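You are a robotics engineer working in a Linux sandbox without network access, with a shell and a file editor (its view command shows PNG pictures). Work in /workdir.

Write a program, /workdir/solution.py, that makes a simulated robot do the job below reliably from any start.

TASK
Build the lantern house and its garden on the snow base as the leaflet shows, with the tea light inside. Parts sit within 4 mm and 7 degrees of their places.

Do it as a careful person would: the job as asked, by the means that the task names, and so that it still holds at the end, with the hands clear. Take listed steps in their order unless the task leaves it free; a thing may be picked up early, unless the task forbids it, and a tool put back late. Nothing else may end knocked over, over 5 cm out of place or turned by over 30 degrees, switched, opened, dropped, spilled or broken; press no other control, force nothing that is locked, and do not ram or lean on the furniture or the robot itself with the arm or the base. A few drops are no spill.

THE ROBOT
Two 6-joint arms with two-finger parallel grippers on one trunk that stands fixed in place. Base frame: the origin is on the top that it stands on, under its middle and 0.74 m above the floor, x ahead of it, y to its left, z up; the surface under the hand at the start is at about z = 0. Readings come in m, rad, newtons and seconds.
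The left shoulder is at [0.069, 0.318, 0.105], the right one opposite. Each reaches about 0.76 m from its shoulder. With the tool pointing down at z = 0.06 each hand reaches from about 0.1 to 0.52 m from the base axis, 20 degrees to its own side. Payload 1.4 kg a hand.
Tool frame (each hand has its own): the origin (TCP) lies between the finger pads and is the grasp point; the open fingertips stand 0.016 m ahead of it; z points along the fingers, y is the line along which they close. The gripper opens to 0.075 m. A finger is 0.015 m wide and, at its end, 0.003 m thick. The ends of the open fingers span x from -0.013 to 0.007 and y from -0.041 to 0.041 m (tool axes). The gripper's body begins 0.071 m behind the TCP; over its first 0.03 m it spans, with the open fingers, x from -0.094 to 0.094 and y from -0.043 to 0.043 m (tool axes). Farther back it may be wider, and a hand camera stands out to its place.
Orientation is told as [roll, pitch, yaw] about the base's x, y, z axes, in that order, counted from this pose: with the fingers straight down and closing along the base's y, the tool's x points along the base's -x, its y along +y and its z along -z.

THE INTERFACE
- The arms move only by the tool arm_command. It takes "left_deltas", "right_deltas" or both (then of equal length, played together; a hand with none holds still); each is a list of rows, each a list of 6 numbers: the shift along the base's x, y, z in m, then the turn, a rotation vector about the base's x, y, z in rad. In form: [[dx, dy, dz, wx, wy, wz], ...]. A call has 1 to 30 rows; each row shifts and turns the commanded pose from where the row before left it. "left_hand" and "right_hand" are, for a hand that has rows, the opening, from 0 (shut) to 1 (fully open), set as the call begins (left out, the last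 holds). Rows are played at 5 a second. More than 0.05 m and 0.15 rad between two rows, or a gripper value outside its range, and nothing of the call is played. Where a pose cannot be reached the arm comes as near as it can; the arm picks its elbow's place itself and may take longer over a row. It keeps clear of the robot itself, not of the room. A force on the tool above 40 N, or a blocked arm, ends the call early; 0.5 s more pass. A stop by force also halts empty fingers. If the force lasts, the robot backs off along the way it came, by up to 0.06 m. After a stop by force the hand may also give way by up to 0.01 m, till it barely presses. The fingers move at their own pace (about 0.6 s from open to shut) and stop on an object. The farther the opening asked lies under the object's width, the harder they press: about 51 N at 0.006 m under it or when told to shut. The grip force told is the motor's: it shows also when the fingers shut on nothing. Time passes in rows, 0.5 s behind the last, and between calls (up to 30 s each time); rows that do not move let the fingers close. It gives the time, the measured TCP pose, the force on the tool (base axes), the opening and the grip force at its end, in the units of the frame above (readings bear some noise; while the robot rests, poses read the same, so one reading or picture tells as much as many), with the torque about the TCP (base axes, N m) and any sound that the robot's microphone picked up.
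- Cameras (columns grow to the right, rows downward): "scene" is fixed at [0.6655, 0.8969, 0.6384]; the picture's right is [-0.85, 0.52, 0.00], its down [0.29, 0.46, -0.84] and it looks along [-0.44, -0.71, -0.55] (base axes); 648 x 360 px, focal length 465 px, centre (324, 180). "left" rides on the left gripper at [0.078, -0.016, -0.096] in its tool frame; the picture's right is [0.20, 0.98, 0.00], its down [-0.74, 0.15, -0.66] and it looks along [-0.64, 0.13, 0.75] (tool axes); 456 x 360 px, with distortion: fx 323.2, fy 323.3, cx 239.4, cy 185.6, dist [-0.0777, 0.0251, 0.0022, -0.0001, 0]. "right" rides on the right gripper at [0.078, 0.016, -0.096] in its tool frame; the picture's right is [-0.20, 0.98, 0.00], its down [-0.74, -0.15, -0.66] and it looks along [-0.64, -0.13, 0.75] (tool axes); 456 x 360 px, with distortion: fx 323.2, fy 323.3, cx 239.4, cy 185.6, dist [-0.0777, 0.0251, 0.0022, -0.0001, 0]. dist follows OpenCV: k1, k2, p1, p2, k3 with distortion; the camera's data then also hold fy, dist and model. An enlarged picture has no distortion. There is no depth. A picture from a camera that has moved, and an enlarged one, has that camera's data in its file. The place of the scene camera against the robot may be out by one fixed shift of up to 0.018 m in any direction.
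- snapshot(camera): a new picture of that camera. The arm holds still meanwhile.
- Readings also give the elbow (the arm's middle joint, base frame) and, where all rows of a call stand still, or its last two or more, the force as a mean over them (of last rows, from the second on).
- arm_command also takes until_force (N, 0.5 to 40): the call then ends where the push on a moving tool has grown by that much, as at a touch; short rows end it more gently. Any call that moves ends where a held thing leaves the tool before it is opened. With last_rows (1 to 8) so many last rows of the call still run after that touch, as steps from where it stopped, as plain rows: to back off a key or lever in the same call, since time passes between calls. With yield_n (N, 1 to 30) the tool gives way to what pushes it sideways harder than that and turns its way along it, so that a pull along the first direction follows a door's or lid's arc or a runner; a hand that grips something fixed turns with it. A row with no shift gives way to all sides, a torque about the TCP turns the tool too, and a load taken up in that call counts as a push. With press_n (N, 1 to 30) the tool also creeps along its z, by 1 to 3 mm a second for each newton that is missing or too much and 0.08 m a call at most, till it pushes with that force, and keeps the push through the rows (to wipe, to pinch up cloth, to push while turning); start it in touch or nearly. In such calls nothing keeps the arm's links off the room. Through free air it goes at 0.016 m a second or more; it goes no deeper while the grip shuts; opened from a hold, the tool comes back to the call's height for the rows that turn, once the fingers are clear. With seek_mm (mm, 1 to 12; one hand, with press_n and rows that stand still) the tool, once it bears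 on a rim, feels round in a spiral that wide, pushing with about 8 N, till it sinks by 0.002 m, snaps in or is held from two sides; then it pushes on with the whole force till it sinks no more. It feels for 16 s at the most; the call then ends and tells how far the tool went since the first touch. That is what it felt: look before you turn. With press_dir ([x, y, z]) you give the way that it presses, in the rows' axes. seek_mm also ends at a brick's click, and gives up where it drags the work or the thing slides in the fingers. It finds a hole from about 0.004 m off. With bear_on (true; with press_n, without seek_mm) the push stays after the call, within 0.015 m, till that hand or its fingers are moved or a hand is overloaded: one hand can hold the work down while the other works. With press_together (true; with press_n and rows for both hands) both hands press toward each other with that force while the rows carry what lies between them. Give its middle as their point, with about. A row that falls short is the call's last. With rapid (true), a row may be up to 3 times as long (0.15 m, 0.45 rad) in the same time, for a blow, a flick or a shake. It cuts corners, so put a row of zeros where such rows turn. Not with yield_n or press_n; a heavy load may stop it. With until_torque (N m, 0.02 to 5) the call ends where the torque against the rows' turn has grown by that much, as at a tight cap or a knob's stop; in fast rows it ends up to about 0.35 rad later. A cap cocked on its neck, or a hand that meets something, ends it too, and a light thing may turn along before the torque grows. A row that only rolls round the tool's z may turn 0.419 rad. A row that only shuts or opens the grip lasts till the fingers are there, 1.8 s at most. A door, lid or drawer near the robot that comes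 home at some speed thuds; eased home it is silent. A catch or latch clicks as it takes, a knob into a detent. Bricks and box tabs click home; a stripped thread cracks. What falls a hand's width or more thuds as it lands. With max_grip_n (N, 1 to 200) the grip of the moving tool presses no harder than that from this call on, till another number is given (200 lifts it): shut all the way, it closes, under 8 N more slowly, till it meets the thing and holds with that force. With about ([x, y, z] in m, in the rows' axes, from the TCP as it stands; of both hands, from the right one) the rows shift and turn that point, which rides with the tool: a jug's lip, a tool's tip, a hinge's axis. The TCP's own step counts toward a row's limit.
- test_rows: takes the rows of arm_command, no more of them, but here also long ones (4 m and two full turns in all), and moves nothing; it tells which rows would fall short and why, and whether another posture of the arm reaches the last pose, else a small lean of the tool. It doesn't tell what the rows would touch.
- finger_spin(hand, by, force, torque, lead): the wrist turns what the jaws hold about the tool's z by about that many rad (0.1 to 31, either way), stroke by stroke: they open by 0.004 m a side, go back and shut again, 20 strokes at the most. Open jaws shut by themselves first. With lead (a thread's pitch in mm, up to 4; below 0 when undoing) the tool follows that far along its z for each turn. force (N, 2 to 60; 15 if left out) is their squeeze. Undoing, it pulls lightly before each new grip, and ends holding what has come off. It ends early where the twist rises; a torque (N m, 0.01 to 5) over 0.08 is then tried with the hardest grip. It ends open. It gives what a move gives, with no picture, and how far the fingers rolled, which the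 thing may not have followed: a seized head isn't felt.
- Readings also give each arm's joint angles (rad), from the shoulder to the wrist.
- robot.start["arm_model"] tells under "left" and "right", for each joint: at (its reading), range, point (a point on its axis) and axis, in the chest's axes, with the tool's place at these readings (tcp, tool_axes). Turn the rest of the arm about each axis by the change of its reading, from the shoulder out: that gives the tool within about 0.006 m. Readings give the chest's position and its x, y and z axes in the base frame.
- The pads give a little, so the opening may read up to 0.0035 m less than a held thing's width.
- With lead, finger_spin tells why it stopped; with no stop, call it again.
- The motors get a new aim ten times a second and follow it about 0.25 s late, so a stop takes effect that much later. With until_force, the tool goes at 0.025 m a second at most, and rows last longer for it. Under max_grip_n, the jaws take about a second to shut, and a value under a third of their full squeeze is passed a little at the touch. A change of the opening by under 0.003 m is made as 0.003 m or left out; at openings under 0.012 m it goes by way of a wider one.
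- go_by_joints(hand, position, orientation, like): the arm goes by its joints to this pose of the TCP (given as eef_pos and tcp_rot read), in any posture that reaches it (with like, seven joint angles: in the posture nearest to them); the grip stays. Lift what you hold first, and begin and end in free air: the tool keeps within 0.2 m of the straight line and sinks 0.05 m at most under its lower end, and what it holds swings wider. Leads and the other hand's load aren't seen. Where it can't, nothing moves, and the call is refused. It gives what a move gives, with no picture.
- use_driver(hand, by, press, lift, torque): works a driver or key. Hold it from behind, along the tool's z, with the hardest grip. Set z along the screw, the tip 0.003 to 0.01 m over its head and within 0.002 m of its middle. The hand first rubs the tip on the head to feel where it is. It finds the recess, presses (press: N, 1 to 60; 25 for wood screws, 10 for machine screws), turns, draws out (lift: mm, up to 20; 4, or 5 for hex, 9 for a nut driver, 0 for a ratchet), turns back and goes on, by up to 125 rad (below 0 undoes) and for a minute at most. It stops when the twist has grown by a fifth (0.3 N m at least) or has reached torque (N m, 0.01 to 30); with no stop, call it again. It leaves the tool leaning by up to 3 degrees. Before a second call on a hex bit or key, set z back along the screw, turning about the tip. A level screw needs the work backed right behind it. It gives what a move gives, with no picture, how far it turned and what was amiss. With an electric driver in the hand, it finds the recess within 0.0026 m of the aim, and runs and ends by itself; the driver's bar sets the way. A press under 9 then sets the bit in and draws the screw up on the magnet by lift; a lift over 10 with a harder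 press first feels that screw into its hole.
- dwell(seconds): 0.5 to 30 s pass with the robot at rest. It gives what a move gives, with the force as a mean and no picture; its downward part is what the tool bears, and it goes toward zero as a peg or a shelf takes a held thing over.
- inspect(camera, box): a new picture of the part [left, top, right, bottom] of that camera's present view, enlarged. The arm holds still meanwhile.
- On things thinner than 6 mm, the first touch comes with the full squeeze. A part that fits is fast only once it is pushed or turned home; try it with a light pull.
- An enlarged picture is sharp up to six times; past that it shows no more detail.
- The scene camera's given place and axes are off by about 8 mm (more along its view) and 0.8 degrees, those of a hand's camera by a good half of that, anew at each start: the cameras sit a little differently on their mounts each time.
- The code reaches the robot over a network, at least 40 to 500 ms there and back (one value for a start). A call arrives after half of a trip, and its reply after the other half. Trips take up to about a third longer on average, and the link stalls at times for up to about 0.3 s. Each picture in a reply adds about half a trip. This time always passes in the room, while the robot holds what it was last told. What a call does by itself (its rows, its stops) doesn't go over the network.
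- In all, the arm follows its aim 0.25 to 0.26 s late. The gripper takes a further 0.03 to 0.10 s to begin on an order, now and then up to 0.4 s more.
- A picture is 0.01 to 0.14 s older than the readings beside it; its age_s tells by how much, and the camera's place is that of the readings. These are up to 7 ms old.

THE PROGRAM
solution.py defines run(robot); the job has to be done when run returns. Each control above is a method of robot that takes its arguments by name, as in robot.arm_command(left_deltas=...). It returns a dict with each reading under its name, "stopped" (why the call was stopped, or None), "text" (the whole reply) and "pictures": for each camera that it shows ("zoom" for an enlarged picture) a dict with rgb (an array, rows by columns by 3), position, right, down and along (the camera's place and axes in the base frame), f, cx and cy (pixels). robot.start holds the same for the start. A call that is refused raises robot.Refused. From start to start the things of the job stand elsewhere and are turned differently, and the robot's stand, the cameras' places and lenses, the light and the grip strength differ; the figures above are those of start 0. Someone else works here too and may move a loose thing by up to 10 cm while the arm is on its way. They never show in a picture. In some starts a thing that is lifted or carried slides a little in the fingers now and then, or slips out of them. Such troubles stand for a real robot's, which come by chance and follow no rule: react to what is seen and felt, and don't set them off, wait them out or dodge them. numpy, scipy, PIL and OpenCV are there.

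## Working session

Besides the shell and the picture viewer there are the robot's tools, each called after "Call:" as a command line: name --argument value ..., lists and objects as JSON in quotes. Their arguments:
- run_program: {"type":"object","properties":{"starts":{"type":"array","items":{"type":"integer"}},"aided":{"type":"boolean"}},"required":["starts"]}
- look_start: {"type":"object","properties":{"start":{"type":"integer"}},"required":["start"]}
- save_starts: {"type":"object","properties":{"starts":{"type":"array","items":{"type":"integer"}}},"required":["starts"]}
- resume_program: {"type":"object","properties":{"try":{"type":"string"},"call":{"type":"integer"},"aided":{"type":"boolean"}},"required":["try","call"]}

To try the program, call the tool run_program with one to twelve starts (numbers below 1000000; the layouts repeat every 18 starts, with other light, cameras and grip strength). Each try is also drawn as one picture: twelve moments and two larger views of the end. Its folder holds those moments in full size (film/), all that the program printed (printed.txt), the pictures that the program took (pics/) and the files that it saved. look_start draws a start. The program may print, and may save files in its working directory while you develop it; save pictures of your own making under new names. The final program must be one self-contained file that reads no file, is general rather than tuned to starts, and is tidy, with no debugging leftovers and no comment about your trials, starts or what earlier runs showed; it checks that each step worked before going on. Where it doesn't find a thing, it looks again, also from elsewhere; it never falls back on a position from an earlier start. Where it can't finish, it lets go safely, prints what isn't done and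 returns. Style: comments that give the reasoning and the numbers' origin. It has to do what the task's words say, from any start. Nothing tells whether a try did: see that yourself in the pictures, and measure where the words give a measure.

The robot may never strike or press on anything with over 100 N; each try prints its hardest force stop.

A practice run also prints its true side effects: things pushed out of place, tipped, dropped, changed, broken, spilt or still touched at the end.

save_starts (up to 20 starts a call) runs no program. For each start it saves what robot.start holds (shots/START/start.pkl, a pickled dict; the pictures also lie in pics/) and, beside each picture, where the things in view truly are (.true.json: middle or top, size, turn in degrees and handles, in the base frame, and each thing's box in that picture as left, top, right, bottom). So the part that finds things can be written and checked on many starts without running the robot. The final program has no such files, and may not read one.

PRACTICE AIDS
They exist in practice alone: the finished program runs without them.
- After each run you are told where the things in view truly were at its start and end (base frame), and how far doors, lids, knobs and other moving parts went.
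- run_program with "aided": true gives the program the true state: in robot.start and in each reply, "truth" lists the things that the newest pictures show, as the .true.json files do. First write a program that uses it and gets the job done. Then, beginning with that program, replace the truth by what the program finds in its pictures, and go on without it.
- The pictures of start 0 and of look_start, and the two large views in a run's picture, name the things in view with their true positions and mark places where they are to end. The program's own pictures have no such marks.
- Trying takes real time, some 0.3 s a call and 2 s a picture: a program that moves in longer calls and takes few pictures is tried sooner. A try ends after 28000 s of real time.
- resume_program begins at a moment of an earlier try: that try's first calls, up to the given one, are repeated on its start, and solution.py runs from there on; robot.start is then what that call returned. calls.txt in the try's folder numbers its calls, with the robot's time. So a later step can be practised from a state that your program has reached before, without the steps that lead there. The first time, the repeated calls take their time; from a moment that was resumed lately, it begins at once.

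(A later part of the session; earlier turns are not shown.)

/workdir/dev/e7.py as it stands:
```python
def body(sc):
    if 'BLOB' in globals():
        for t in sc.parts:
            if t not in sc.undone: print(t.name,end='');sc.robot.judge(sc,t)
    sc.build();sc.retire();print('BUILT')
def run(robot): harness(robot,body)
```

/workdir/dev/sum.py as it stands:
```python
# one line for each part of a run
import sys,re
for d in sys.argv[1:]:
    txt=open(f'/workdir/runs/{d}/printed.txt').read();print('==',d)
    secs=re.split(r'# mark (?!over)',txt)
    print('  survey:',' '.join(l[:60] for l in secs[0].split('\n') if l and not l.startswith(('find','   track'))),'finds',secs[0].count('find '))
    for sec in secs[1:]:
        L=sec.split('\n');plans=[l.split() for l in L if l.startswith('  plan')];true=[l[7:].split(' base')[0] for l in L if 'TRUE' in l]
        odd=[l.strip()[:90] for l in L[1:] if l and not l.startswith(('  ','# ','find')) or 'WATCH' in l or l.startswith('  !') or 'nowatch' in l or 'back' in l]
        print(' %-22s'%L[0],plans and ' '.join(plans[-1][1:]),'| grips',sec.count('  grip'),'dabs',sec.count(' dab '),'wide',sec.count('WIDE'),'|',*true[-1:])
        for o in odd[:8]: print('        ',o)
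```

```bash
cd /workdir; python dev/sum.py 038_start54 038_start58 038_start60 038_start70 | cut -c1-150 | grep -v "no hold on the star" | head -90
```

```text
== 038_start54
  survey:  finds 10
 tea light 57 130       left 2.6 0 5 | grips 1 dabs 1 wide 0 | [ 1.  2. -0.] foot 0.013 tilt 0 yaw 73
 left wall 85 138       left 1.0 0 -10 | grips 1 dabs 2 wide 0 | [0. 1. 1.] foot 0.011 tilt 0 yaw 0
 right wall 116 148     left 1.2 0 -15 | grips 1 dabs 1 wide 0 | [-0.  0.  0.] foot 0.011 tilt 0 yaw 0
 red gable 144 160      left 2.9 1 -25 | grips 1 dabs 1 wide 0 | [ 0.  0. -0.] foot 0.011 tilt 0 yaw 0
 white gable 175 173    left 3.5 1 -30 | grips 1 dabs 2 wide 0 | [ 0.  0. -0.] foot 0.011 tilt 0 yaw 0
 roof 204 191           left 2.7 0 -20 | grips 1 dabs 1 wide 1 | [0. 2. 1.] foot 0.073 tilt 0 yaw 89
 chimney 232 206        left 5.1 0 35 | grips 1 dabs 19 wide 0 |
         ! 239 None ["left hand out of reach, approached as far as the arm can: row 3 (row 3: the a
         the left arm stopped: a pose was out of reach; trying again
         ! 248 None ["left hand out of reach, approached as far as the arm can: row 3 (row 3: the a
         the left arm stopped: a pose was out of reach; trying again
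         WATCH 263 chimney (array([0.033, 0.16 , 0.021]), 0) -> [0.033 0.159 0.021] 4 -120.0
         the chimney has slid in the fingers; trying again
         RuntimeError: too long
         cpu 249 calls 383 pics 139 MB 1562
== 038_start58
  survey:  finds 15
 tea light 89 118       left 5.3 0 -15 | grips 1 dabs 1 wide 1 | [-1. -1.  0.] foot 0.013 tilt 0 yaw -75
 left wall 118 125      left 1.2 0 -15 | grips 1 dabs 3 wide 0 | [0. 1. 1.] foot 0.011 tilt 0 yaw 0
 right wall 150 134     left 2.1 0 -30 | grips 1 dabs 1 wide 0 | [0. 1. 1.] foot 0.011 tilt 0 yaw 0
 red gable 179 147      left 2.3 0 -20 | grips 1 dabs 5 wide 0 | [ 0.  0. -0.] foot 0.011 tilt 0 yaw 0
 white gable 219 162    left 2.9 1 -25 | grips 1 dabs 3 wide 0 | [-0.  0. -0.] foot 0.011 tilt 0 yaw 0
 roof 251 174           right 2.3 0 -20 | grips 1 dabs 1 wide 0 | [ 0. -1.  1.] foot 0.073 tilt 0 yaw 90
 chimney 281 185        right 1.4 0 -25 | grips 1 dabs 1 wide 1 | [ 0. -1.  0.] foot 0.141 tilt 0 yaw -138
 tall tree 309 199      right 2.5 0 15 | grips 1 dabs 2 wide 0 | [1. 0. 0.] foot 0.01 tilt 0 yaw -117
 small tree 348 212     right 1.2 0 10 | grips 1 dabs 2 wide 0 | [-0.  1.  1.] foot 0.01 tilt 0 yaw -178
 star 386 221           right 3.0 0 -20 | grips 1 dabs 0 wide 0 |
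         ! 397 stopped in row 8 (right hand): the held thing left the tool; the commanded pose is n
         the right arm stopped: stopped in row 8 (right hand): the held thing left the tool; the co
== 038_start60
  survey:  finds 9
 tea light 60 103       left 3.4 0 10 | grips 1 dabs 1 wide 0 | [-0. -1. -0.] foot 0.013 tilt 0 yaw -51
 left wall 87 112       left 0.6 0 -5 | grips 1 dabs 2 wide 0 | [0. 0. 1.] foot 0.011 tilt 0 yaw -180
 right wall 117 122     left 0.7 0 -5 | grips 1 dabs 3 wide 0 | [ 0. -0.  1.] foot 0.011 tilt 0 yaw -180
 red gable 148 133      left 1.6 0 35 | grips 1 dabs 1 wide 0 | [-1. -0. -0.] foot 0.011 tilt 0 yaw -180
 white gable 179 146    left 1.3 0 20 | grips 1 dabs 1 wide 0 | [ 0. -0. -0.] foot 0.011 tilt 0 yaw -180
 roof 209 157           left 2.0 0 -25 | grips 2 dabs 2 wide 0 | [-0. -2.  1.] foot 0.073 tilt 0 yaw -91
 chimney 266 182        left 1.3 0 -30 | grips 1 dabs 1 wide 1 | [ 1. -1.  0.] foot 0.141 tilt 0 yaw 110
 tall tree 294 194      left 1.1 0 15 | grips 1 dabs 1 wide 0 | [0. 0. 0.] foot 0.01 tilt 0 yaw -46
 small tree 322 203     right 6.2 0 10 | grips 1 dabs 2 wide 3 | [ 0. -0.  1.] foot 0.01 tilt 1 yaw -13
 star 362 214           right 4.8 0 -35 | grips 1 dabs 22 wide 0 |
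         nowatch left
         the star does not go into its place; trying again
         ^^^^^^^^^^^^^^^^^^^^^^^^^
         RuntimeError: too long
         cpu 228 calls 513 pics 156 MB 1584
== 038_start70
  survey:  finds 9
 tea light 53 91        left 2.9 0 0 | grips 1 dabs 1 wide 0 | [-1. -1. -0.] foot 0.013 tilt 0 yaw -155
 left wall 80 98        left 0.8 0 -5 | grips 1 dabs 1 wide 0 | [-1.  0.  1.] foot 0.011 tilt 0 yaw 0
 right wall 110 109     left 1.2 0 -15 | grips 1 dabs 1 wide 0 | [-1.  0.  1.] foot 0.011 tilt 0 yaw 0
 red gable 142 119      left 2.3 1 -10 | grips 1 dabs 4 wide 0 | [ 0.  0. -0.] foot 0.011 tilt 0 yaw 0
 white gable 178 133    left 3.4 1 -15 | grips 1 dabs 4 wide 0 | [ 0.  0. -0.] foot 0.011 tilt 0 yaw 0
 roof 216 148           left 2.9 0 -30 | grips 1 dabs 1 wide 0 | [ 0. -1.  1.] foot 0.073 tilt 0 yaw -90
 chimney 247 161        right 2.3 0 -30 | grips 1 dabs 1 wide 0 | [-0. -1.  0.] foot 0.141 tilt 0 yaw -122
 tall tree 277 170      left 2.4 0 15 | grips 2 dabs 3 wide 1 | [-0.  0.  0.] foot 0.01 tilt 0 yaw -21
 small tree 345 199     right 1.3 0 10 | grips 1 dabs 1 wide 0 | [-0. -0.  0.] foot 0.01 tilt 1 yaw -168
 star 374 207           right 4.0 0 -25 | grips 1 dabs 6 wide 4 | [ 1. -3.  1.] foot 0.009 tilt 3 yaw -3
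 snowman 442 225        left 0.5 0 -5 | grips 1 dabs 20 wide 2 |
         WATCH 559 chimney (array([0.314, 0.045, 0.162]), 0) -> [0.317 0.045 0.162] 0 -123.0
         WATCH 583 roof (array([0.314, 0.045, 0.113]), 0) -> [0.317 0.045 0.113] 0 -90.0
         the snowman does not go into its place; trying again
         in settle
         RuntimeError: too long
         cpu 284 calls 593 pics 195 MB 1429
```

```bash
cd /workdir; awk '/# mark chimney/{on=1} on' runs/038_start54/printed.txt | head -42 | cut -c1-140 | sed 's/  */ /g'; echo ======; awk '/# mark star/{on=1} on' runs/038_start60/printed.txt | head -26 | cut -c1-140 | sed 's/  */ /g'; echo =====;  awk '/# mark snowman/{on=1} on' runs/038_start70/printed.txt | head -34 | cut -c1-140 | sed 's/  */ /g'
```

```text
# mark chimney 232 206
 plan left 4.2 0 35 
 track l chimney 0.79 70 [ 0.2 -4.3 -0.2] [-0.3 -0.1 -0. ]
 plan left 2.7 0 -20 
 track l chimney 0.86 88 [ 2.4 -3.2 1.7] [-0.1 0.1 -0. ]
 ! 239 None ["left hand out of reach, approached as far as the arm can: row 3 (row 3: the arm would meet the robot's body; short by 0.003 m
the left arm stopped: a pose was out of reach; trying again
 plan left 3.2 0 -15 
 track l chimney 0.8 76 [ 0.7 1.1 -0.6] [-0.3 0.1 -0. ]
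 plan left 4.0 0 -15 
 track l chimney 0.81 79 [ 0.1 -1.3 0.3] [-0.1 0.1 -0. ]
 ! 248 None ["left hand out of reach, approached as far as the arm can: row 3 (row 3: the arm would meet the robot's body; short by 0.005 m
the left arm stopped: a pose was out of reach; trying again
 plan left 4.4 0 35 
 track l chimney 0.81 74 [-0.1 1.8 -0.9] [-0.3 -0.1 0. ]
 plan left 5.1 0 35 
 track l chimney 0.73 48 [-1.8 0.5 -0.6] [-0. -0.1 0. ]
 WATCH 263 chimney (array([0.033, 0.16 , 0.021]), 0) -> [0.033 0.159 0.021] 4 -120.0
 grip [-0. 1.9 -0.9 -0.4 -0. 0.2] gap 19.1 20.8
 watch 200 1.0 0.85 0.28 [ 0.07 0.93 -0.36] 0.25
 track l base 0.92 393 [-3.6 -3.9 -0.3] [ 0.6 -0.6 -0.3]
 track r base 0.92 193 [1.6 2.5 3.6] [-0. 0.8 -0.3]
 track l roof 0.96 186 [-0.5 -0.4 -0.2] [-0.5 0.7 -0.2]
 track r roof 0.92 195 [0.3 0.2 0.3] [ 0.5 -0.6 0.2]
 track r chimney 0.62 56 [1.1 1.9 3.7] [ 1.9 -0.4 0. ]
 track l chimney 0.5 14 [0.4 0.1 0.1] [-0.1 0. -0. ]
 fused [ 0.6 1.3 3.8 1.2 0.1 -0. ] [ 0.5 0.6 -0.1 0.7 -0.5 0.1] 1.5
 = foot [-1. 0.6 29.1] true-est [ 3. -0. -0.] tilt 7 3.6
 track l base 0.97 409 [0.1 0.8 0.6] [ 0. -0.1 0.2]
 track r base 0.93 211 [-0.5 -0.8 0.7] [ 0.4 -0.4 0.2]
 track l roof 0.97 194 [-0.1 -0. 0.1] [-0.1 0.1 -0. ]
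 track r roof 0.93 212 [ 0.4 0.3 -0.2] [ 0.2 -0.2 0. ]
 track r chimney 0.62 55 [1.1 1.3 0.3] [ 1.2 -1. 0. ]
 track l chimney 0.68 19 [ 0. 0.4 -0.4] [-0.1 0. 0. ]
 fused [ 0.4 0.5 0.6 0.6 -0.4 0. ] [ 0.7 0.8 -0.3 0.6 -0.5 0. ] 0.6
 = foot [ 5.8 1.5 22.2] true-est [ 3. 0. -1.] tilt 6 3.3
the chimney has slid in the fingers; trying again
 watch 160 0.77 0.44 0.44 [-0.19 0.65 -0.73] 0.44
 track l base 0.89 86 [ 0.4 -0.4 -1.4] [-0.1 0. 0.2]
 track r base 0.8 131 [ 1.1 -0.8 -0.1] [ 0.1 0. -0.3]
 track r chimney 0.62 43 [-1. 0.6 0.1] [ 1.8 1.8 -0. ]
 track l chimney 0.64 18 [-0.4 0.3 -0.3] [-0.1 -0. 0. ]
======
# mark star 362 214
 plan right 4.9 0 -35 
 track r garden block 0.9 186 [ 2.5 -1.5 0.4] [-0.1 -0.1 -0.2]
 track r star 0.93 118 [-0.2 0.2 -0.4] [-0.1 -0.2 -0.4]
 plan right 4.8 0 -35 
 track r garden block 0.91 232 [-1.4 1.9 -1.8] [-0. 0. 0.1]
 grip [ 0.1 0.2 -0.1 0.1 0.1 0. ] gap 8.7 9.0
 nowatch left
 track r base 0.0 0 [0. 0. 0.] [0. 0. 0.]
 track r star 0.77 27 [-0. 0.1 -0. ] [0.1 0.1 0. ]
 = foot [-0.6 1.6 20.1] true-est [ 6. -5. 5.] tilt 0 0.3
# mark over star 375 217
 track r base 0.0 0 [0. 0. 0.] [0. 0. 0.]
 track r star 0.0 0 [ 0. 0. -0.] [-0. 0. -0.]
 = foot [-0.1 1.1 4.6] true-est [ 6. -6. 5.] tilt 0 0.3
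 dab [ 0.4 0.2 -0.2] [ 1.3 -0.2 -2.2] [ 0.1 0.4 -0.2]
 on [ 0.3 -0.5 -5.1] [-0.2 -0.8 -0.2]
 on [-0.2 0.5 -5.5] [-0.6 -1.9 1.8]
 track r base 0.0 0 [0. 0. 0.] [0. 0. 0.]
 track r star 0.0 0 [ 0. 0. -0.] [ 0. -0. 0.]
 = foot [0.2 0.9 3. ] true-est [ 5. -7. 5.] tilt 0 0.1
 dab [-0.9 -2. -2.1] [-0.5 -1.4 -5.1] [-0.7 -0.7 -0.4]
 on [-2.3 -0.6 -5.4] [-0.3 -1.6 0.6]
 track r base 0.0 0 [0. 0. 0.] [0. 0. 0.]
 track r star 0.0 0 [ 0. 0. -0.] [ 0. 0. -0.]
 = foot [-1.4 -2. 0.7] true-est [ 6. -6. 5.] tilt 0 0.1
=====
# mark snowman 442 225
 track l snowman 0.78 131 [ 2. -2.6 0.9] [-0.2 0.3 -1.1]
 face 359 -60 3.7
 plan left 0.5 0 -5 
 track l snowman 0.8 132 [-2.1 -0.9 -0.6] [0.2 0.1 0.9]
 plan left 0.5 0 -5 
 track l snowman 0.8 132 [-0.1 1. -0.5] [ 0. -0.1 -0. ]
 grip [ 0.5 -0.6 0.3 -0.1 0.2 -0.2] gap 35.1 36.0
 watch 50 0.8 0.65 0.32 [ 0.13 -0.83 -0.55] 0.61
 track l base 0.21 10 [ 7.5 1.9 -0. ] [-0. 0. 0.3]
 track r base 0.17 12 [ 7.7 -0.4 3.8] [-0.2 0.2 0.5]
 track l snowman 0.61 73 [0.5 0. 0.2] [0. 0. 0.]
 = foot [-1.5 0.2 19.4] true-est [-16. -8. 3.] tilt 1 0.2
# mark over snowman 459 232
 track l base 0.4 12 [ 6.5 -0.6 0.1] [-0. 0. 1.1]
 track r base WIDE 0.67 79 [ 11.2 -15.5 1.1] [-0.4 -0.1 1.8]
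 track r snowman 0.17 17 [ 2.1 -4.7 2.3] [1.2 0.5 0. ]
 track l snowman 0.65 77 [ 0.3 -0. -0.3] [0. 0.3 0. ]
 = foot [ 0. -1.2 3.7] true-est [-15. -7. 2.] tilt 0 0.4
 dab [ 0.2 0. -0. ] [ 0.4 -0.8 -2.7] [ 0.6 -0.7 1.2]
 on [ 0.4 -0.5 -3.1] [-0.9 0.7 2.8]
 track l base 0.07 3 [-0.6 -1. 0.1] [-0. 0. 0.1]
 track r base 0.89 102 [-0.4 0.7 0.3] [ 0.1 -0.1 0.1]
 track r snowman 0.16 19 [-0.3 3. 0.7] [-0.1 0. 0. ]
 track l snowman 0.65 77 [ 0.1 -0. -0.2] [0.1 0. 0. ]
 = foot [ 0.6 -0.6 3.9] true-est [-16. -8. 2.] tilt 1 0.2
 dab [ 2.4 -0.3 -2.5] [ 1.6 -0.1 -2.4] [-1.2 0.8 1.1]
 track l base 0.38 14 [7.3 2.3 0.1] [-0. 0. 0.9]
 track r base 0.8 102 [-0.1 0.1 0.1] [ 0. -0.1 0. ]
 track r snowman 0.15 21 [2.9 6. 6.4] [-3.7 0. -0.1]
 track l snowman 0.66 78 [ 0.1 -0. -0.1] [-0. 0. 0.]
 = foot [ 2.7 -0.5 1.4] true-est [-16. -8. 3.] tilt 1 0.2
 dab [-1. -1.6 -2.3] [ 0.3 -0.4 -2.5] [ 0.1 -0.8 3. ]
 track l base 0.09 5 [-3.1 1.6 -0.5] [-0. -0. 0.1]
```

```bash
cd /workdir; ls; wc -l src/*.py dev/common.py dev/e7.py; cat src/j_job.py
```

```text
dev
pics
runs
shots
solution.py
src
src_037
start0
   136 src/a_geom.py
    68 src/b_kin.py
   235 src/c_solid.py
   230 src/d_kit.py
    60 src/d_tool.py
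   282 src/e_vision.py
   232 src/f_arm.py
   146 src/g_plan.py
   351 src/h_scene.py
   134 src/i_grasp.py
   533 src/j_job.py
    92 dev/common.py
     6 dev/e7.py
  2505 total


# ---------------------------------------------------------------- seating a part

# A chamfer of 1.2 mm leads a tab or peg in, and the hand lands to about 0.7 mm. A picture tells a seat's place as well
# as that across the line of sight, but worse along it, so the other arm watches from the side. Then the part is dabbed
# onto its seat, each time where the mouth is now likeliest to be, till it sinks.
LEAD_IN, TOUCH = 1.2 * MM, 0.6 * MM
DAB_HEIGHT, DAB_DEPTH = 4 * MM, 5.5 * MM                 # the arm gives 2 mm a newton, so a dab that misses presses with 2 N


def blur(shot, fit, frame, doubt):
    """The covariance, about the frame, of a fitted pose, or the given doubt where there is no fit.

    An outline that is a little off changes the size, and so the distance that the thing seems to have."""
    if not fit:
        return np.diag((doubt * UNITS) ** 2)
    line = place_of(shot.pose) - place_of(frame)
    share = EDGE_BIAS / min(0.06, norm(np.ptp(fit.outlines[0].points, axis=0)) / 2)
    bias = block_diag(spread_about(line, share * norm(line), EDGE_BIAS), spread_about(line, share / 2, share * 2))
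    return spread_in(frame, fit.spread, fit.frame) + bias


class Seating:
    """Brings an arm's load onto its target. Places are those of the load's foot, counted from the middle of the seat's mouth."""

    def __init__(self, job, arm, guise):
        self.job, self.arm, self.thing, self.seat, self.guise = job, arm, arm.load, arm.load.target, guise
        self.bottom = -self.seat.depth * EZ
        self.watcher, self.side_on_host = None, None     # the other arm, and its camera's pose against the seat's board
        self.spread = None                               # the covariance of the foot's place
        self.nudge = np.zeros(3)                         # makes up for what the dabs have been landing off

    def tool(self, foot):
        return self.seat.pose @ pose(p=foot - self.bottom) @ self.guise @ inv(self.thing.on_host)

    def foot(self, T=None):
        """The foot's place now, or with the part at another pose."""
        return place_of(inv(self.seat.pose) @ (self.thing.pose if T is None else T)) + self.bottom

    def post_watcher(self):
        """Send the other arm where it sees much of the part and of the seat."""
        job, thing, host, other = self.job, self.thing, self.seat.host, self.job.other(self.arm)
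        poised = self.tool(DAB_HEIGHT * EZ)
        rim = apply(host.pose, host.body.edges[:, 0])
        rim = rim[np.argsort(norm(rim - place_of(self.seat.pose)))[:120:4]]
        screens = job.bodies([thing, host]) + self.arm.as_obstacles(0, self.arm.reach(poised)[0])
        points, worth = np.vstack([rim, apply(poised @ thing.on_host, thing.body.dots)]), np.r_[[0.05] * len(rim), [0.06] * len(thing.body.dots)]
        if job.watch(other, points, worth, poised, self.arm.mount, screens):
            self.watcher = other

    def sight_seat(self, shot, side):
        """Move the seat to where the own camera sees it, and the watcher's camera to match. Gives both fits."""
        job, host, mouth = self.job, self.seat.host, pose(p=place_of(self.seat.pose))
        own = job.track(host.root, shot, FLAT, mouth, rider=host)
        if self.side_on_host is not None:
            side.pose = host.root.pose @ self.side_on_host
        other = side and job.anchor(host.root, side, OTHER_ARM if self.side_on_host is None else STILL, mouth, 0.5, rider=host)
        if not (own or other) and False in (own, other):
            job.give_up(host.root)
        if other:
            self.side_on_host = inv(host.root.pose) @ side.pose
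        return (job.track(host, shot, SEATED), side and job.anchor(host, side, SEATED)) if host.host else (own, other)

    def sight(self, doubts=HELD):
        """See where the part is against its seat, and how well that is known. Tells whether any camera saw it.

        The own camera sees a plate edge on, so it seeks a large slide only where the watcher does not show it."""
        job, thing, host = self.job, self.thing, self.seat.host
        frame, tool = pose(p=place_of(thing.pose)), self.arm.pose if thing.host is self.arm else None
        shot = job.look(self.arm)
        side = self.watcher and job.look(self.watcher, apply(thing.pose, thing.body.middle[None] / 2)[0], 0.05 + 0.6 * thing.body.radius)
        own_seat, side_seat = self.sight_seat(shot, side) if host else (None, None)
        other = side_seat and job.fit(thing, side, SIDELONG[:len(doubts)], least=0.5)
        slid = [moved(thing.pose, step_in(tool, thing.pose, other.pose) * SLIDING, tool)] if other and tool is not None else []
        own = job.track(thing, shot, doubts[:1] if other and thing.name in SLOTS else doubts, tool, hints=slid)
        part_spread, seat_spread = blur(shot, own, frame, SIDELONG[0]), blur(shot, own_seat, frame, FLAT[0])
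        spread = part_spread + seat_spread
        if other:                                            # a Kalman step, shared out between the part and its seat
            weight = np.linalg.inv(spread + blur(side, side_seat, frame, None) + blur(side, other, frame, None))
            apart = step_in(frame, thing.pose, other.pose)
            T = moved(thing.pose, part_spread @ weight @ apart, frame)
            host.root.pose = moved(host.root.pose, -seat_spread @ weight @ apart * [1, 1, 1, 0, 0, 1], frame)
            thing.pose = T
            print("   fused", (spread @ weight @ apart / UNITS).round(1), ((apart - spread @ weight @ apart) / UNITS).round(1), round(np.sqrt(apart @ weight @ apart), 1))
            spread = (spread - spread @ weight @ spread) * max(1, apart @ weight @ apart / 6)
        self.spread = self.seat.pose[:3, :3].T @ spread[:3, :3] @ self.seat.pose[:3, :3]
        job.robot.compare(self)
        return bool(own or other)

    def may_be_home(self, slack):
        """Whether the last look lets the foot be within about `slack` of the seat's bottom."""
        miss = self.foot() - self.bottom
        return miss @ np.linalg.solve(4 * self.spread + slack ** 2 * np.eye(3), miss) < 1

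    def caught(self):
        """Whether this is the roof with one end still on a gable, which tilts its ridge by 5 degrees."""
        return self.thing.name == "roof" and abs(self.thing.miss(self.seat)[4]) > 3 * DEG

    def approach(self):
        """Go over the seat, and again if the pictures from there show it elsewhere."""
        self.job.park(self.job.other(self.arm))
        if self.seat.host:
            self.seat.host.root.level()
        for attempt in range(3):
            above = raised(self.arm, self.tool(self.bottom), self.seat.aside)
            if attempt and (norm(step_between(above, self.arm.pose).reshape(2, 3)) < [8 * MM, 8 * DEG]).all():
                break
            if attempt:
                self.guise = self.job.best_guise(self.arm, self.seat)
                if self.guise is None:
                    raise Trouble(f"the {self.thing.name} has slid in the fingers")
                above = raised(self.arm, self.tool(self.bottom), self.seat.aside)
            self.job.travel(self.arm, self.arm.reach(above)[0], rest=2)
            if self.seat.host and not attempt:
                self.post_watcher()
            self.sight()

    def poise(self, place, doubts=HELD):
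        """Hold the part just over this place and look. If it has slid far in the fingers, the way has to be planned anew."""
        tool = self.tool(place + DAB_HEIGHT * EZ + self.seat.own_aside / 4)
        self.arm.follow([tool], 0.004)
        self.arm.settle(tool, place_of(self.thing.on_host), 1.2 * MM)
        self.sight(doubts)
        step = step_between(tool, self.tool(place + DAB_HEIGHT * EZ))
        if norm(step[:3]) > 0.015 or norm(step[3:]) > 12 * DEG or not self.arm.holds(self.arm.load_width):
            raise Trouble(f"the {self.thing.name} has slid in the fingers")

    def lower(self, place, heights, angles, firm=0):
        """Rock the part through these heights over the place. It is expected to bear from the height `firm` down."""
        pivot, presses = place_of(self.thing.on_host), np.clip(firm - heights, 0, DAB_DEPTH)[:, None]
        sideways = self.arm.downward(pivot) @ self.seat.pose[:3, :3] * LEVEL
        self.arm.follow(rocking(self.tool(place + heights[:, None] * EZ + presses * sideways), pivot, angles), 0.004)

    def dab(self, aim, depth):
        """Touch down at the aim. The next dab makes up for half of this one's error, but does not fight an obstacle."""
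        self.lower(aim + self.nudge, np.r_[[DAB_HEIGHT] * 4, np.linspace(DAB_HEIGHT, -depth, 7), [-depth] * 5],
                   [14, 11, 8, 4, 0, 0, 0, 0, 12, 14, 14, 12, 9, 5, 0, 0])
        self.nudge = np.clip(self.nudge + (aim - self.foot()) * LEVEL / 2, -1.5 * MM, 1.5 * MM)
        print("   dab", (aim / MM).round(1), (self.foot() / MM).round(1), self.arm.force)
        return self.foot()

    def lay(self):
        """Any place on the table will do."""
        self.poise(np.zeros(3))
        self.dab(np.zeros(3), 0.7 * DAB_DEPTH)
        return True

    def likeliest_mouth(self, misses):
        """Where to dab next, given the poses that were asked for and reached by the dabs that did not sink.

        The height at which they were stopped tells where along a line of sight the mouth is."""
        mouths = RANDOM.standard_t(3, (3000, 3)) @ np.linalg.cholesky(self.spread + TOUCH ** 2 * np.eye(3)).T
        odds = np.ones(len(mouths))
        if misses:
            feet = self.foot(np.array(misses))
            near = np.exp(-(norm(mouths[:, None, None, :2] - feet[..., :2]) / LEAD_IN) ** 4)
            odds = (1 - near * [0.4, 0.8]).prod((1, 2)) / (1 + ((mouths[:, 2] - np.percentile(feet[:, 1, 2], 70)) / TOUCH) ** 2) ** 1.5
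        gains = np.exp(-(cdist(mouths[:600, :2], mouths[:, :2]) / LEAD_IN) ** 2) @ odds
        return np.r_[mouths[gains.argmax(), :2], np.average(mouths[:, 2], weights=odds)]

    def press_on(self, aim, place):
        """Press deeper at this place for as long as the part gives way. Tells whether it has sunk into something."""
        depth, before = self.seat.depth, aim[2]
        for pressed in np.arange(2 * DAB_DEPTH, depth + DAB_DEPTH + 2 * MM, DAB_DEPTH):
            if self.foot()[2] > before - LEAD_IN:
                break
            before = self.foot()[2]
            heights = -np.minimum(pressed - np.r_[3.6, 1.8, [0] * 6] * MM, depth + 4 * MM)
            self.lower(np.r_[place[:2], aim[2]], heights, [10, 12, 14, 12, 9, 5, 0, 0], -depth)
            print("     on", (self.foot() / MM).round(1), self.arm.force)
        return self.foot()[2] < aim[2] - 0.6 * depth

    def insert(self):
        """Dab till the part sinks, and see that it has sunk into its seat.

        All but the plates may swivel in the fingers with each dab. A host that stands on the base itself, the roof or the
        snowman, may move with each too, and is dragged back."""
        host, swivels = self.seat.host, self.thing.name not in SLOTS
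        wobbly, aim, misses = host.host is not None, np.zeros(3), []
        for count in range(20):
            if swivels or count % 3 == 0:
                self.poise(aim, DABBED if count and swivels else HELD)
            if not count:
                first_place = place_of(host.on_host @ self.seat.on_host)
            aim = self.likeliest_mouth(misses)
            landed = self.dab(aim, DAB_DEPTH)
            misses.append([self.tool(aim) @ self.thing.on_host, self.thing.pose])
            sunk = self.press_on(aim, aim if wobbly else landed)
            if sunk:
                self.sight(HELD[:1]) or self.sight()
                sunk = self.may_be_home(3.5 * MM) and not self.caught()
                print("   home", sunk, ((self.foot() - self.bottom) / MM).round(1), self.arm.force)
            on_base = host.on_host @ self.seat.on_host
            drift = (place_of(on_base) - first_place) @ on_base[:3, :3] * LEVEL
            if wobbly and norm(drift) > 1.5 * MM:
                print("     back", (drift / MM).round(1))
                self.lower(self.foot() - drift, np.full(6, -3 * MM), [10, 12, 9, 5, 0, 0])
            if sunk:
                return True
            if self.foot()[2] < aim[2] - 2 * LEAD_IN:
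                self.arm.follow([self.tool(np.r_[self.foot()[:2], aim[2] + DAB_HEIGHT])], 0.003)

    def sits(self):
        """Whether the part, once let go, is on its seat, with a margin against the 4 mm and 7 degrees allowed."""
        seen, miss = self.sight(SEATED), self.thing.miss(self.seat)
        print("   sits", seen, self.may_be_home(2.7 * MM), (miss / UNITS).round(1))
        if not (seen and self.may_be_home(2.7 * MM)) or norm(miss[3:5]) > 4.5 * DEG or self.caught():
            return False
        if self.thing.has_face and self.seat is self.thing.home:
            self.job.sight_face(self.thing)
            if abs(self.thing.miss(self.seat)[5]) > 4 * DEG:
                return False
        self.thing.on_host = self.seat.on_host @ (np.eye(4) if self.seat is self.thing.home else self.guise)
        return True


# ---------------------------------------------------------------- building

FRONT = -EY


class Job(Scene):
    def __init__(self, robot):
        super().__init__(robot)
        self.parts = [thing for thing in self.things.values() if thing.grips]
        self.undone = list(self.parts)

    def spare_seats(self, thing):
        """Free seats that fit the thing, then free places on the table. There it is not stood on a tab or peg.

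        The table's edges are not known, but it surely reaches from one thing on it to another."""
        others = [t for t in self.things.values() if t.placed and t is not thing]
        places = np.array([place_of(t.pose) for t in others if t.grips])
        seats = [seat for seat in thing.spares if norm(places - place_of(seat.pose)).min() > 0.015]
        feet = [arm_foot(hand) for hand in HANDS]
        fixed = [(MAST, np.eye(4), 0.03), (STAND, self.leaflet.pose, 0.03)] + [(FOOT, foot_pose(hand), 0.03) for hand in HANDS]
        for rest in thing.rests[bool(thing.spares):]:
            ends, (share, yaw, luck) = RANDOM.choice([place_of(t.pose) for t in others] + feet, (2, 1000)), RANDOM.random((3, 1000))
            x, y, _ = (ends[0] + share[:, None] * (ends[1] - ends[0])).T
            poses = standing(x, y, 0, 2 * np.pi * yaw) @ pose(p=-apply(rest, thing.body.middle[None])[0] * LEVEL) @ rest
            room = clearance(apply(poses, thing.body.dots), np.zeros(len(thing.body.dots)), fixed + self.bodies([thing]), 0.07)
            prices = 0.05 * cdist(place_of(poses), feet).max(1) + 0.02 * luck - room
< truncated lines 268-281 >
...AY + min((each.leaving(seat) + each.leaving(thing.home)).min() for each in holds.values())
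                ways += [(prices + holds[arm].leaving(seat) + onward, arm, seat) for arm, prices in taking.items()]
        return ways

    def plan(self, thing, arms):
        """The cheapest arm and hold (tool pose in the thing, width) with which to take the thing. Sets its target.

        A hand that picks up a fallen thing would meet the table in standing it up, so the thing is to change hands."""
        holds = self.holds_on(thing)
        taking = {arm: holds[arm].taking() for arm in arms}
        ways = self.ways_home(thing, holds, taking) if tilt_of(thing.pose) < 1 else []
        for arm in [] if any(np.isfinite(way[0]).any() for way in ways) else arms:
            onward = np.min([way[0] for way in self.ways_home(thing, holds, {self.other(arm): 0})], 0)
            ways.append((holds[arm].passing(taking[arm], holds[self.other(arm)], onward), arm, None))
        prices, arm, thing.target = min(ways, key=lambda way: way[0].min())
        for k in cheapest(prices, 1):
            print("  plan", arm.hand, round(prices[k], 1), k[0] // len(LEANS), round(LEANS[k[0] % len(LEANS)] / DEG), "RELAY" * (thing.target is not thing.home))
            return arm, holds[arm].tools[k], holds[arm].widths[k[0]]
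        raise Trouble(f"there is no hold on the {thing.name}")

    def plan_passing(self, giver):
        """The other arm's hold on the giver's load, its width, the seat that it goes to, and the giver's joint angles."""
        thing, taker, holds = giver.load, self.other(giver), self.holds_on(giver.load)
        ways = self.ways_home(thing, holds, {taker: 0})
        prices = holds[taker].beside(np.min([way[0] for way in ways], 0), giver, inv(thing.on_host), giver.load_width)
        for k in cheapest(prices, 12):
            q = meeting(holds[giver], holds[taker], holds[taker].tools[k])
            if q is not None:
                print("  plan", taker.hand, round(prices[k], 1), k[0] // len(LEANS), round(LEANS[k[0] % len(LEANS)] / DEG), "PASS", min(ways, key=lambda way: way[0][k])[2] is thing.home)
                return holds[taker].tools[k], holds[taker].widths[k[0]], min(ways, key=lambda way: way[0][k])[2], q
        raise Trouble(f"the {thing.name} cannot be handed over as it is held")

    def sight(self, thing, shot):
        """Make sure of a thing that is to be taken, and of the board that it stands in."""
        if not shot:
            raise Trouble(f"there is no view of the {thing.name}")
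        if thing.host and self.track(thing.root, shot, FLAT) is False:
            self.give_up(thing.root)
        if not self.track(thing, shot, LOOSE):
            self.give_up(thing)

    def sight_again(self, thing, shot):
        """From where the fingers come in, a plate is seen edge on; the board that it stands in places it better."""
        if not (thing.host and self.track(thing.root, shot, FLAT, rider=thing) or self.track(thing, shot, JUST_SEEN, least=0.25)):
            self.give_up(thing)

    def sight_face(self, thing):
        """Find which way the snowman looks, from his likeliest front. A turn that hides his face scores nothing, and
        one that expects it where it is not scores less."""
        turns, scores = turn(2, np.arange(360) * DEG), np.zeros(360)
        for _ in range(4):
            shot = self.look_at(thing, thing.pose, side=FRONT)
            self.sight(thing, shot)
            points = apply(thing.pose @ turns, FACE).reshape(-1, 3)
            plain = [(Body(*thing.body.solids[:-1]), thing.pose, 0), *self.bodies([thing])]
            shown = shot.shows(shot.pixels(points)) & ~hidden(place_of(shot.pose), points, plain)
            like = likeness(sample(shot.tones, shot.pixels(points)).reshape(360, -1, 3), FACE_PAINTS)
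            scores += ((like - 0.25) * shown.reshape(360, -1)).sum(1)
            best = sum(np.roll(scores, k) for k in range(-3, 4)).argmax()
            thing.pose, scores = thing.pose @ turns[best], np.roll(scores, -best)
            print("   face", best, round(yaw_of(thing.pose) / DEG), scores[0].round(1))
            if scores[0] > 2:
                break

    def take(self, thing):
        if thing.has_face and not thing.at_home:
            self.sight_face(thing)
        arm, hold, width = self.plan(thing, self.arms)
        self.sight(thing, self.look_at(thing, thing.pose, arm, arm.reach(backed(arm, thing.pose @ hold))[0]))
        self.park(self.other(arm))
        for _ in range(3):
            arm, hold, width = self.plan(thing, [arm])
            arm.set_gap(width + SPARE, 1)
            planned = thing.pose @ hold
            self.travel(arm, arm.reach(backed(arm, planned))[0], rest=2)
            self.sight_again(thing, self.look(arm))
            if norm(place_of(thing.pose @ hold) - place_of(planned)) < 5 * MM:
                return self.lift(arm, self.grasp(arm, thing, hold, width))
        raise Trouble(f"the {thing.name} does not stay put")

    def grasp(self, arm, thing, hold, width):
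        """Come in along the fingers and shut them. Gives the tool's pose."""
        tool = thing.pose @ hold
        try:
            arm.follow([backed(arm, tool, share) for share in (1, 0.8, 0.6, 0.45, 0.3, 0.2, 0.1, 0.05)], 0.004)
            if arm.settle(tool, FINGERTIP, 1.3 * MM) > 3 * MM:
                raise Trouble(f"the fingers do not get around the {thing.name}")
            off = step_between(np.eye(4), inv(tool) @ arm.pose)
            arm.set_gap(0, 6, max_grip_n=thing.squeeze)
            print("  grip", (off * np.repeat([1 / MM, 1 / DEG], 3)).round(1), "gap", round(arm.gap / MM, 1), width / MM)
            if not arm.holds(width):
                raise Trouble(f"the fingers missed the {thing.name}")
        except Trouble:
            self.let_go(arm, width)
            raise
        thing.host, thing.on_host = arm, inv(hold @ stepped(np.eye(4), off * SLIDING))
        arm.load, arm.load_width = thing, width
        return tool

    def hand_over(self, giver):
        """Pass the load to the other hand. The arms do not quite agree on places, so the taker looks from two sides first."""
        thing, taker = giver.load, self.other(giver)
        self.park(taker)
        self.track(thing, self.look(giver), HELD, giver.pose)
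        hold, width, target, q = self.plan_passing(giver)
        self.travel(giver, q, rest=2)
        self.track(thing, self.look(giver), HELD, giver.pose)
        held, dots = thing.on_host, apply(thing.pose, thing.body.dots)
        try:
            taker.set_gap(width + SPARE, 1)
            self.watch(taker, dots, np.full(len(dots), 0.1), thing.pose @ hold, taker.mount, giver.as_obstacles(0))
            self.track(thing, self.look(taker, dots.mean(0), 0.05 + thing.body.radius), OFFERED)
            self.travel(taker, taker.reach(backed(taker, thing.pose @ hold))[0], rest=2)
            if not self.track(thing, self.look(taker), (LOOSE[0], OFFERED[1]), least=0.3):
                raise Trouble(f"the {thing.name} is not where it is held out")
            self.grasp(taker, thing, hold, width)
        except Trouble:
            thing.on_host = held
            raise
        thing.target = target
        self.let_go(giver, giver.load_width)

    def lift(self, arm, tool):
        clear = shift(z=LIFT) @ tool
        arm.follow([clear, *line(clear, raised(arm, tool), 0.008, 0.04)], 0.004)

    def let_go(self, arm, width):
        """Stop pushing, open the fingers where they are, and draw them back."""
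        tool = arm.pose
        arm.follow([tool] * 2, 0.004)
        arm.set_gap(width + SPARE, 3)
        arm.load = None
        arm.follow([backed(arm, tool, share) for share in (0.1, 0.2, 0.3, 0.45, 0.6, 0.8, 1, 1)])

    def best_guise(self, arm, seat):
        """The turn in which the arm's load is best left on the seat, or None if the arm cannot leave it there."""
        thing = arm.load
        lenient = [(body, T, margin - 3 * MM) for body, T, margin in self.obstacles(arm, alone=True)]
        prices = station_prices(arm, thing, seat.pose, (seat.pose @ thing.guises @ inv(thing.on_host))[None],
                                np.array([arm.load_width]), turning_prices(thing, seat), lenient, seat.aside)[0]
        return thing.guises[prices.argmin()] if np.isfinite(prices.min()) else None

    def set_down(self, arm, seats):
        """Leave the arm's load on the first of these seats that it can reach as it is held. Tells whether it sits there."""
        thing = arm.load
        for thing.target in seats:
            guise = self.best_guise(arm, thing.target)
            if guise is not None:
                break
        else:
            thing.target = None                              # it has to change hands
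            raise Trouble(f"the {thing.name} cannot be set down as it is held")
        seating = Seating(self, arm, guise)
        seating.approach()
        mark(self, "over " + thing.name)
        try:
            if not (seating.insert() if thing.target.depth else seating.lay()):
                raise Trouble(f"the {thing.name} does not go into its place")
        except Trouble:
            self.lift(arm, arm.pose)
            raise
        self.let_go(arm, arm.load_width)
        thing.put(thing.target.host, thing.target.pose @ seating.guise)
        return seating.sits()

    def install(self, thing):
        """Bring the thing home, whatever befalls it on the way. If it will not go in as it is held, it is set down elsewhere."""
        failures = 0
        for arm in self.arms:
            arm.refused.clear()
        for _ in range(10):
            try:
                del self.shots[:-1]                          # older pictures no longer show the table as it is
                self.take_stock()
                if thing.host not in self.arms:
                    self.take(thing)
                if thing.target is None and failures < 3:
                    self.hand_over(thing.host)
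                spares, target = self.spare_seats(thing), [thing.target] * bool(thing.target)
                sits = self.set_down(thing.host, target + spares if failures < 2 else spares + target)
                if sits and thing.target is thing.home:
                    return
                failures = 0
            except Trouble as trouble:
                print(f"{trouble}; trying again")
                failures = (failures + (not self.missing())) * (thing.host in self.arms)
                self.check_loads()
        raise Trouble(f"the {thing.name} does not get into its place")

    def check_loads(self):
        """The fingers shut when their load slips. It has then fallen, unless they have caught it again."""
        for arm in self.arms:
            thing = arm.load
            if thing and (arm.slipped or not arm.holds(arm.load_width)):
                arm.load, arm.slipped = None, False
                arm.set_gap(0, 6)
                if arm.gap > 1.5 * MM:
                    self.regain(arm, thing)
                else:
                    thing.pose = shift(z=-apply(thing.pose, thing.body.dots)[:, 2].min()) @ thing.pose
                    thing.lose()

    def regain(self, arm, thing):
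        """Find how far the thing has slid and swung, given that it touches both fingers."""
        def pinched(T):
            return np.all([np.abs(clearance(apply(inv(T) @ tool, balls[:, :3]), balls[:, 3], [(thing.body, np.eye(4), 0)])) < 2 * MM
                           for balls in (finger, finger * [1, -1, 1, 1])], 0)

        arm.load, arm.load_width = thing, arm.gap + MM
        tool, finger, shot = arm.pose, FINGER_BALLS + [0, arm.load_width / 2, 0, 0], self.look(arm)
        slides = RANDOM.normal(size=(4, 3000, 6)) * [15, 0, 25, 0, 35, 0] * UNITS
        T = max((self.search(thing, [shot], pinched, poses=each) for each in moved(thing.pose, slides, tool)), key=lambda each: each[1])[0]
        if T is not None:
            print("  regain", (step_in(tool, thing.pose, T) / UNITS).round())
            thing.pose = moved(thing.pose, step_in(tool, thing.pose, T) * SLIDING, tool)

    def seems_placed(self, thing, shot):
        """Whether a picture, anchored on the base, shows the part within its tolerance; None if it shows too little."""
        fit = self.fit(thing, shot, SEATED)
        if not fit:
            return fit
        miss = step_in(thing.pose @ pose(p=thing.body.middle), thing.pose, fit.pose)
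        print("   check", thing.name, (miss / UNITS).round(1))
        return bool(norm(miss[:3]) < 3.5 * MM and norm(miss[3:5]) < 6 * DEG)

    def strays(self):
        """The parts that later steps have put out of place. All are seen from two sides, and doubtful ones twice from near by."""
        def anchored_look(thing, side):
            shot = self.look_at(thing, thing.pose, side=side)
            return shot and self.anchor(self.base, shot, OTHER_ARM, pose(p=place_of(thing.pose))) and shot

        overviews = [anchored_look(self.base, side) for side in (FRONT + EX, FRONT - EX)]
        strays = []
        for thing in self.parts[1:]:                         # the tea light is shut in
            if False in [self.seems_placed(thing, shot) for shot in overviews if shot]:
                shots = [anchored_look(thing, side) for side in (EX, -EX)]
                verdicts = [self.seems_placed(thing, shot) for shot in shots if shot]
                strays += [thing] * (False in verdicts and True not in verdicts)
        return strays

    def build(self):
        if not self.base.found:
            self.survey()
        for _ in range(3):
            while self.undone:
                mark(self, self.undone[0].name)
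                self.install(self.undone[0])
                self.robot.judge(self, self.undone[0])
                self.undone.pop(0)
            mark(self, "end")
            strays = self.strays()
            self.undone = [thing for thing in self.parts if thing in strays or thing.host in strays]
            if not self.undone:
                return
            if self.parts.index(self.undone[0]) <= self.parts.index(self.things["roof"]):
                break                                        # these cannot be taken out without pulling the house down
        raise Trouble("parts have come out of place")

    def retire(self):
        """Set down what a hand still holds, and draw both arms back."""
        self.check_loads()
        for arm in self.arms:
            for step in (lambda: arm.load and self.set_down(arm, self.spare_seats(arm.load)), lambda: self.park(arm)):
                try:
                    step()
                except Trouble as trouble:
                    print(trouble)


def run(robot):
    job = Job(robot)
    try:
        job.build()
        print("The lantern house and its garden are built.")
    except (Trouble, robot.Refused) as trouble:
        print(f"Stopped, as {trouble}. Not done: {', '.join(thing.name for thing in job.undone)}.")
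    job.retire()
```

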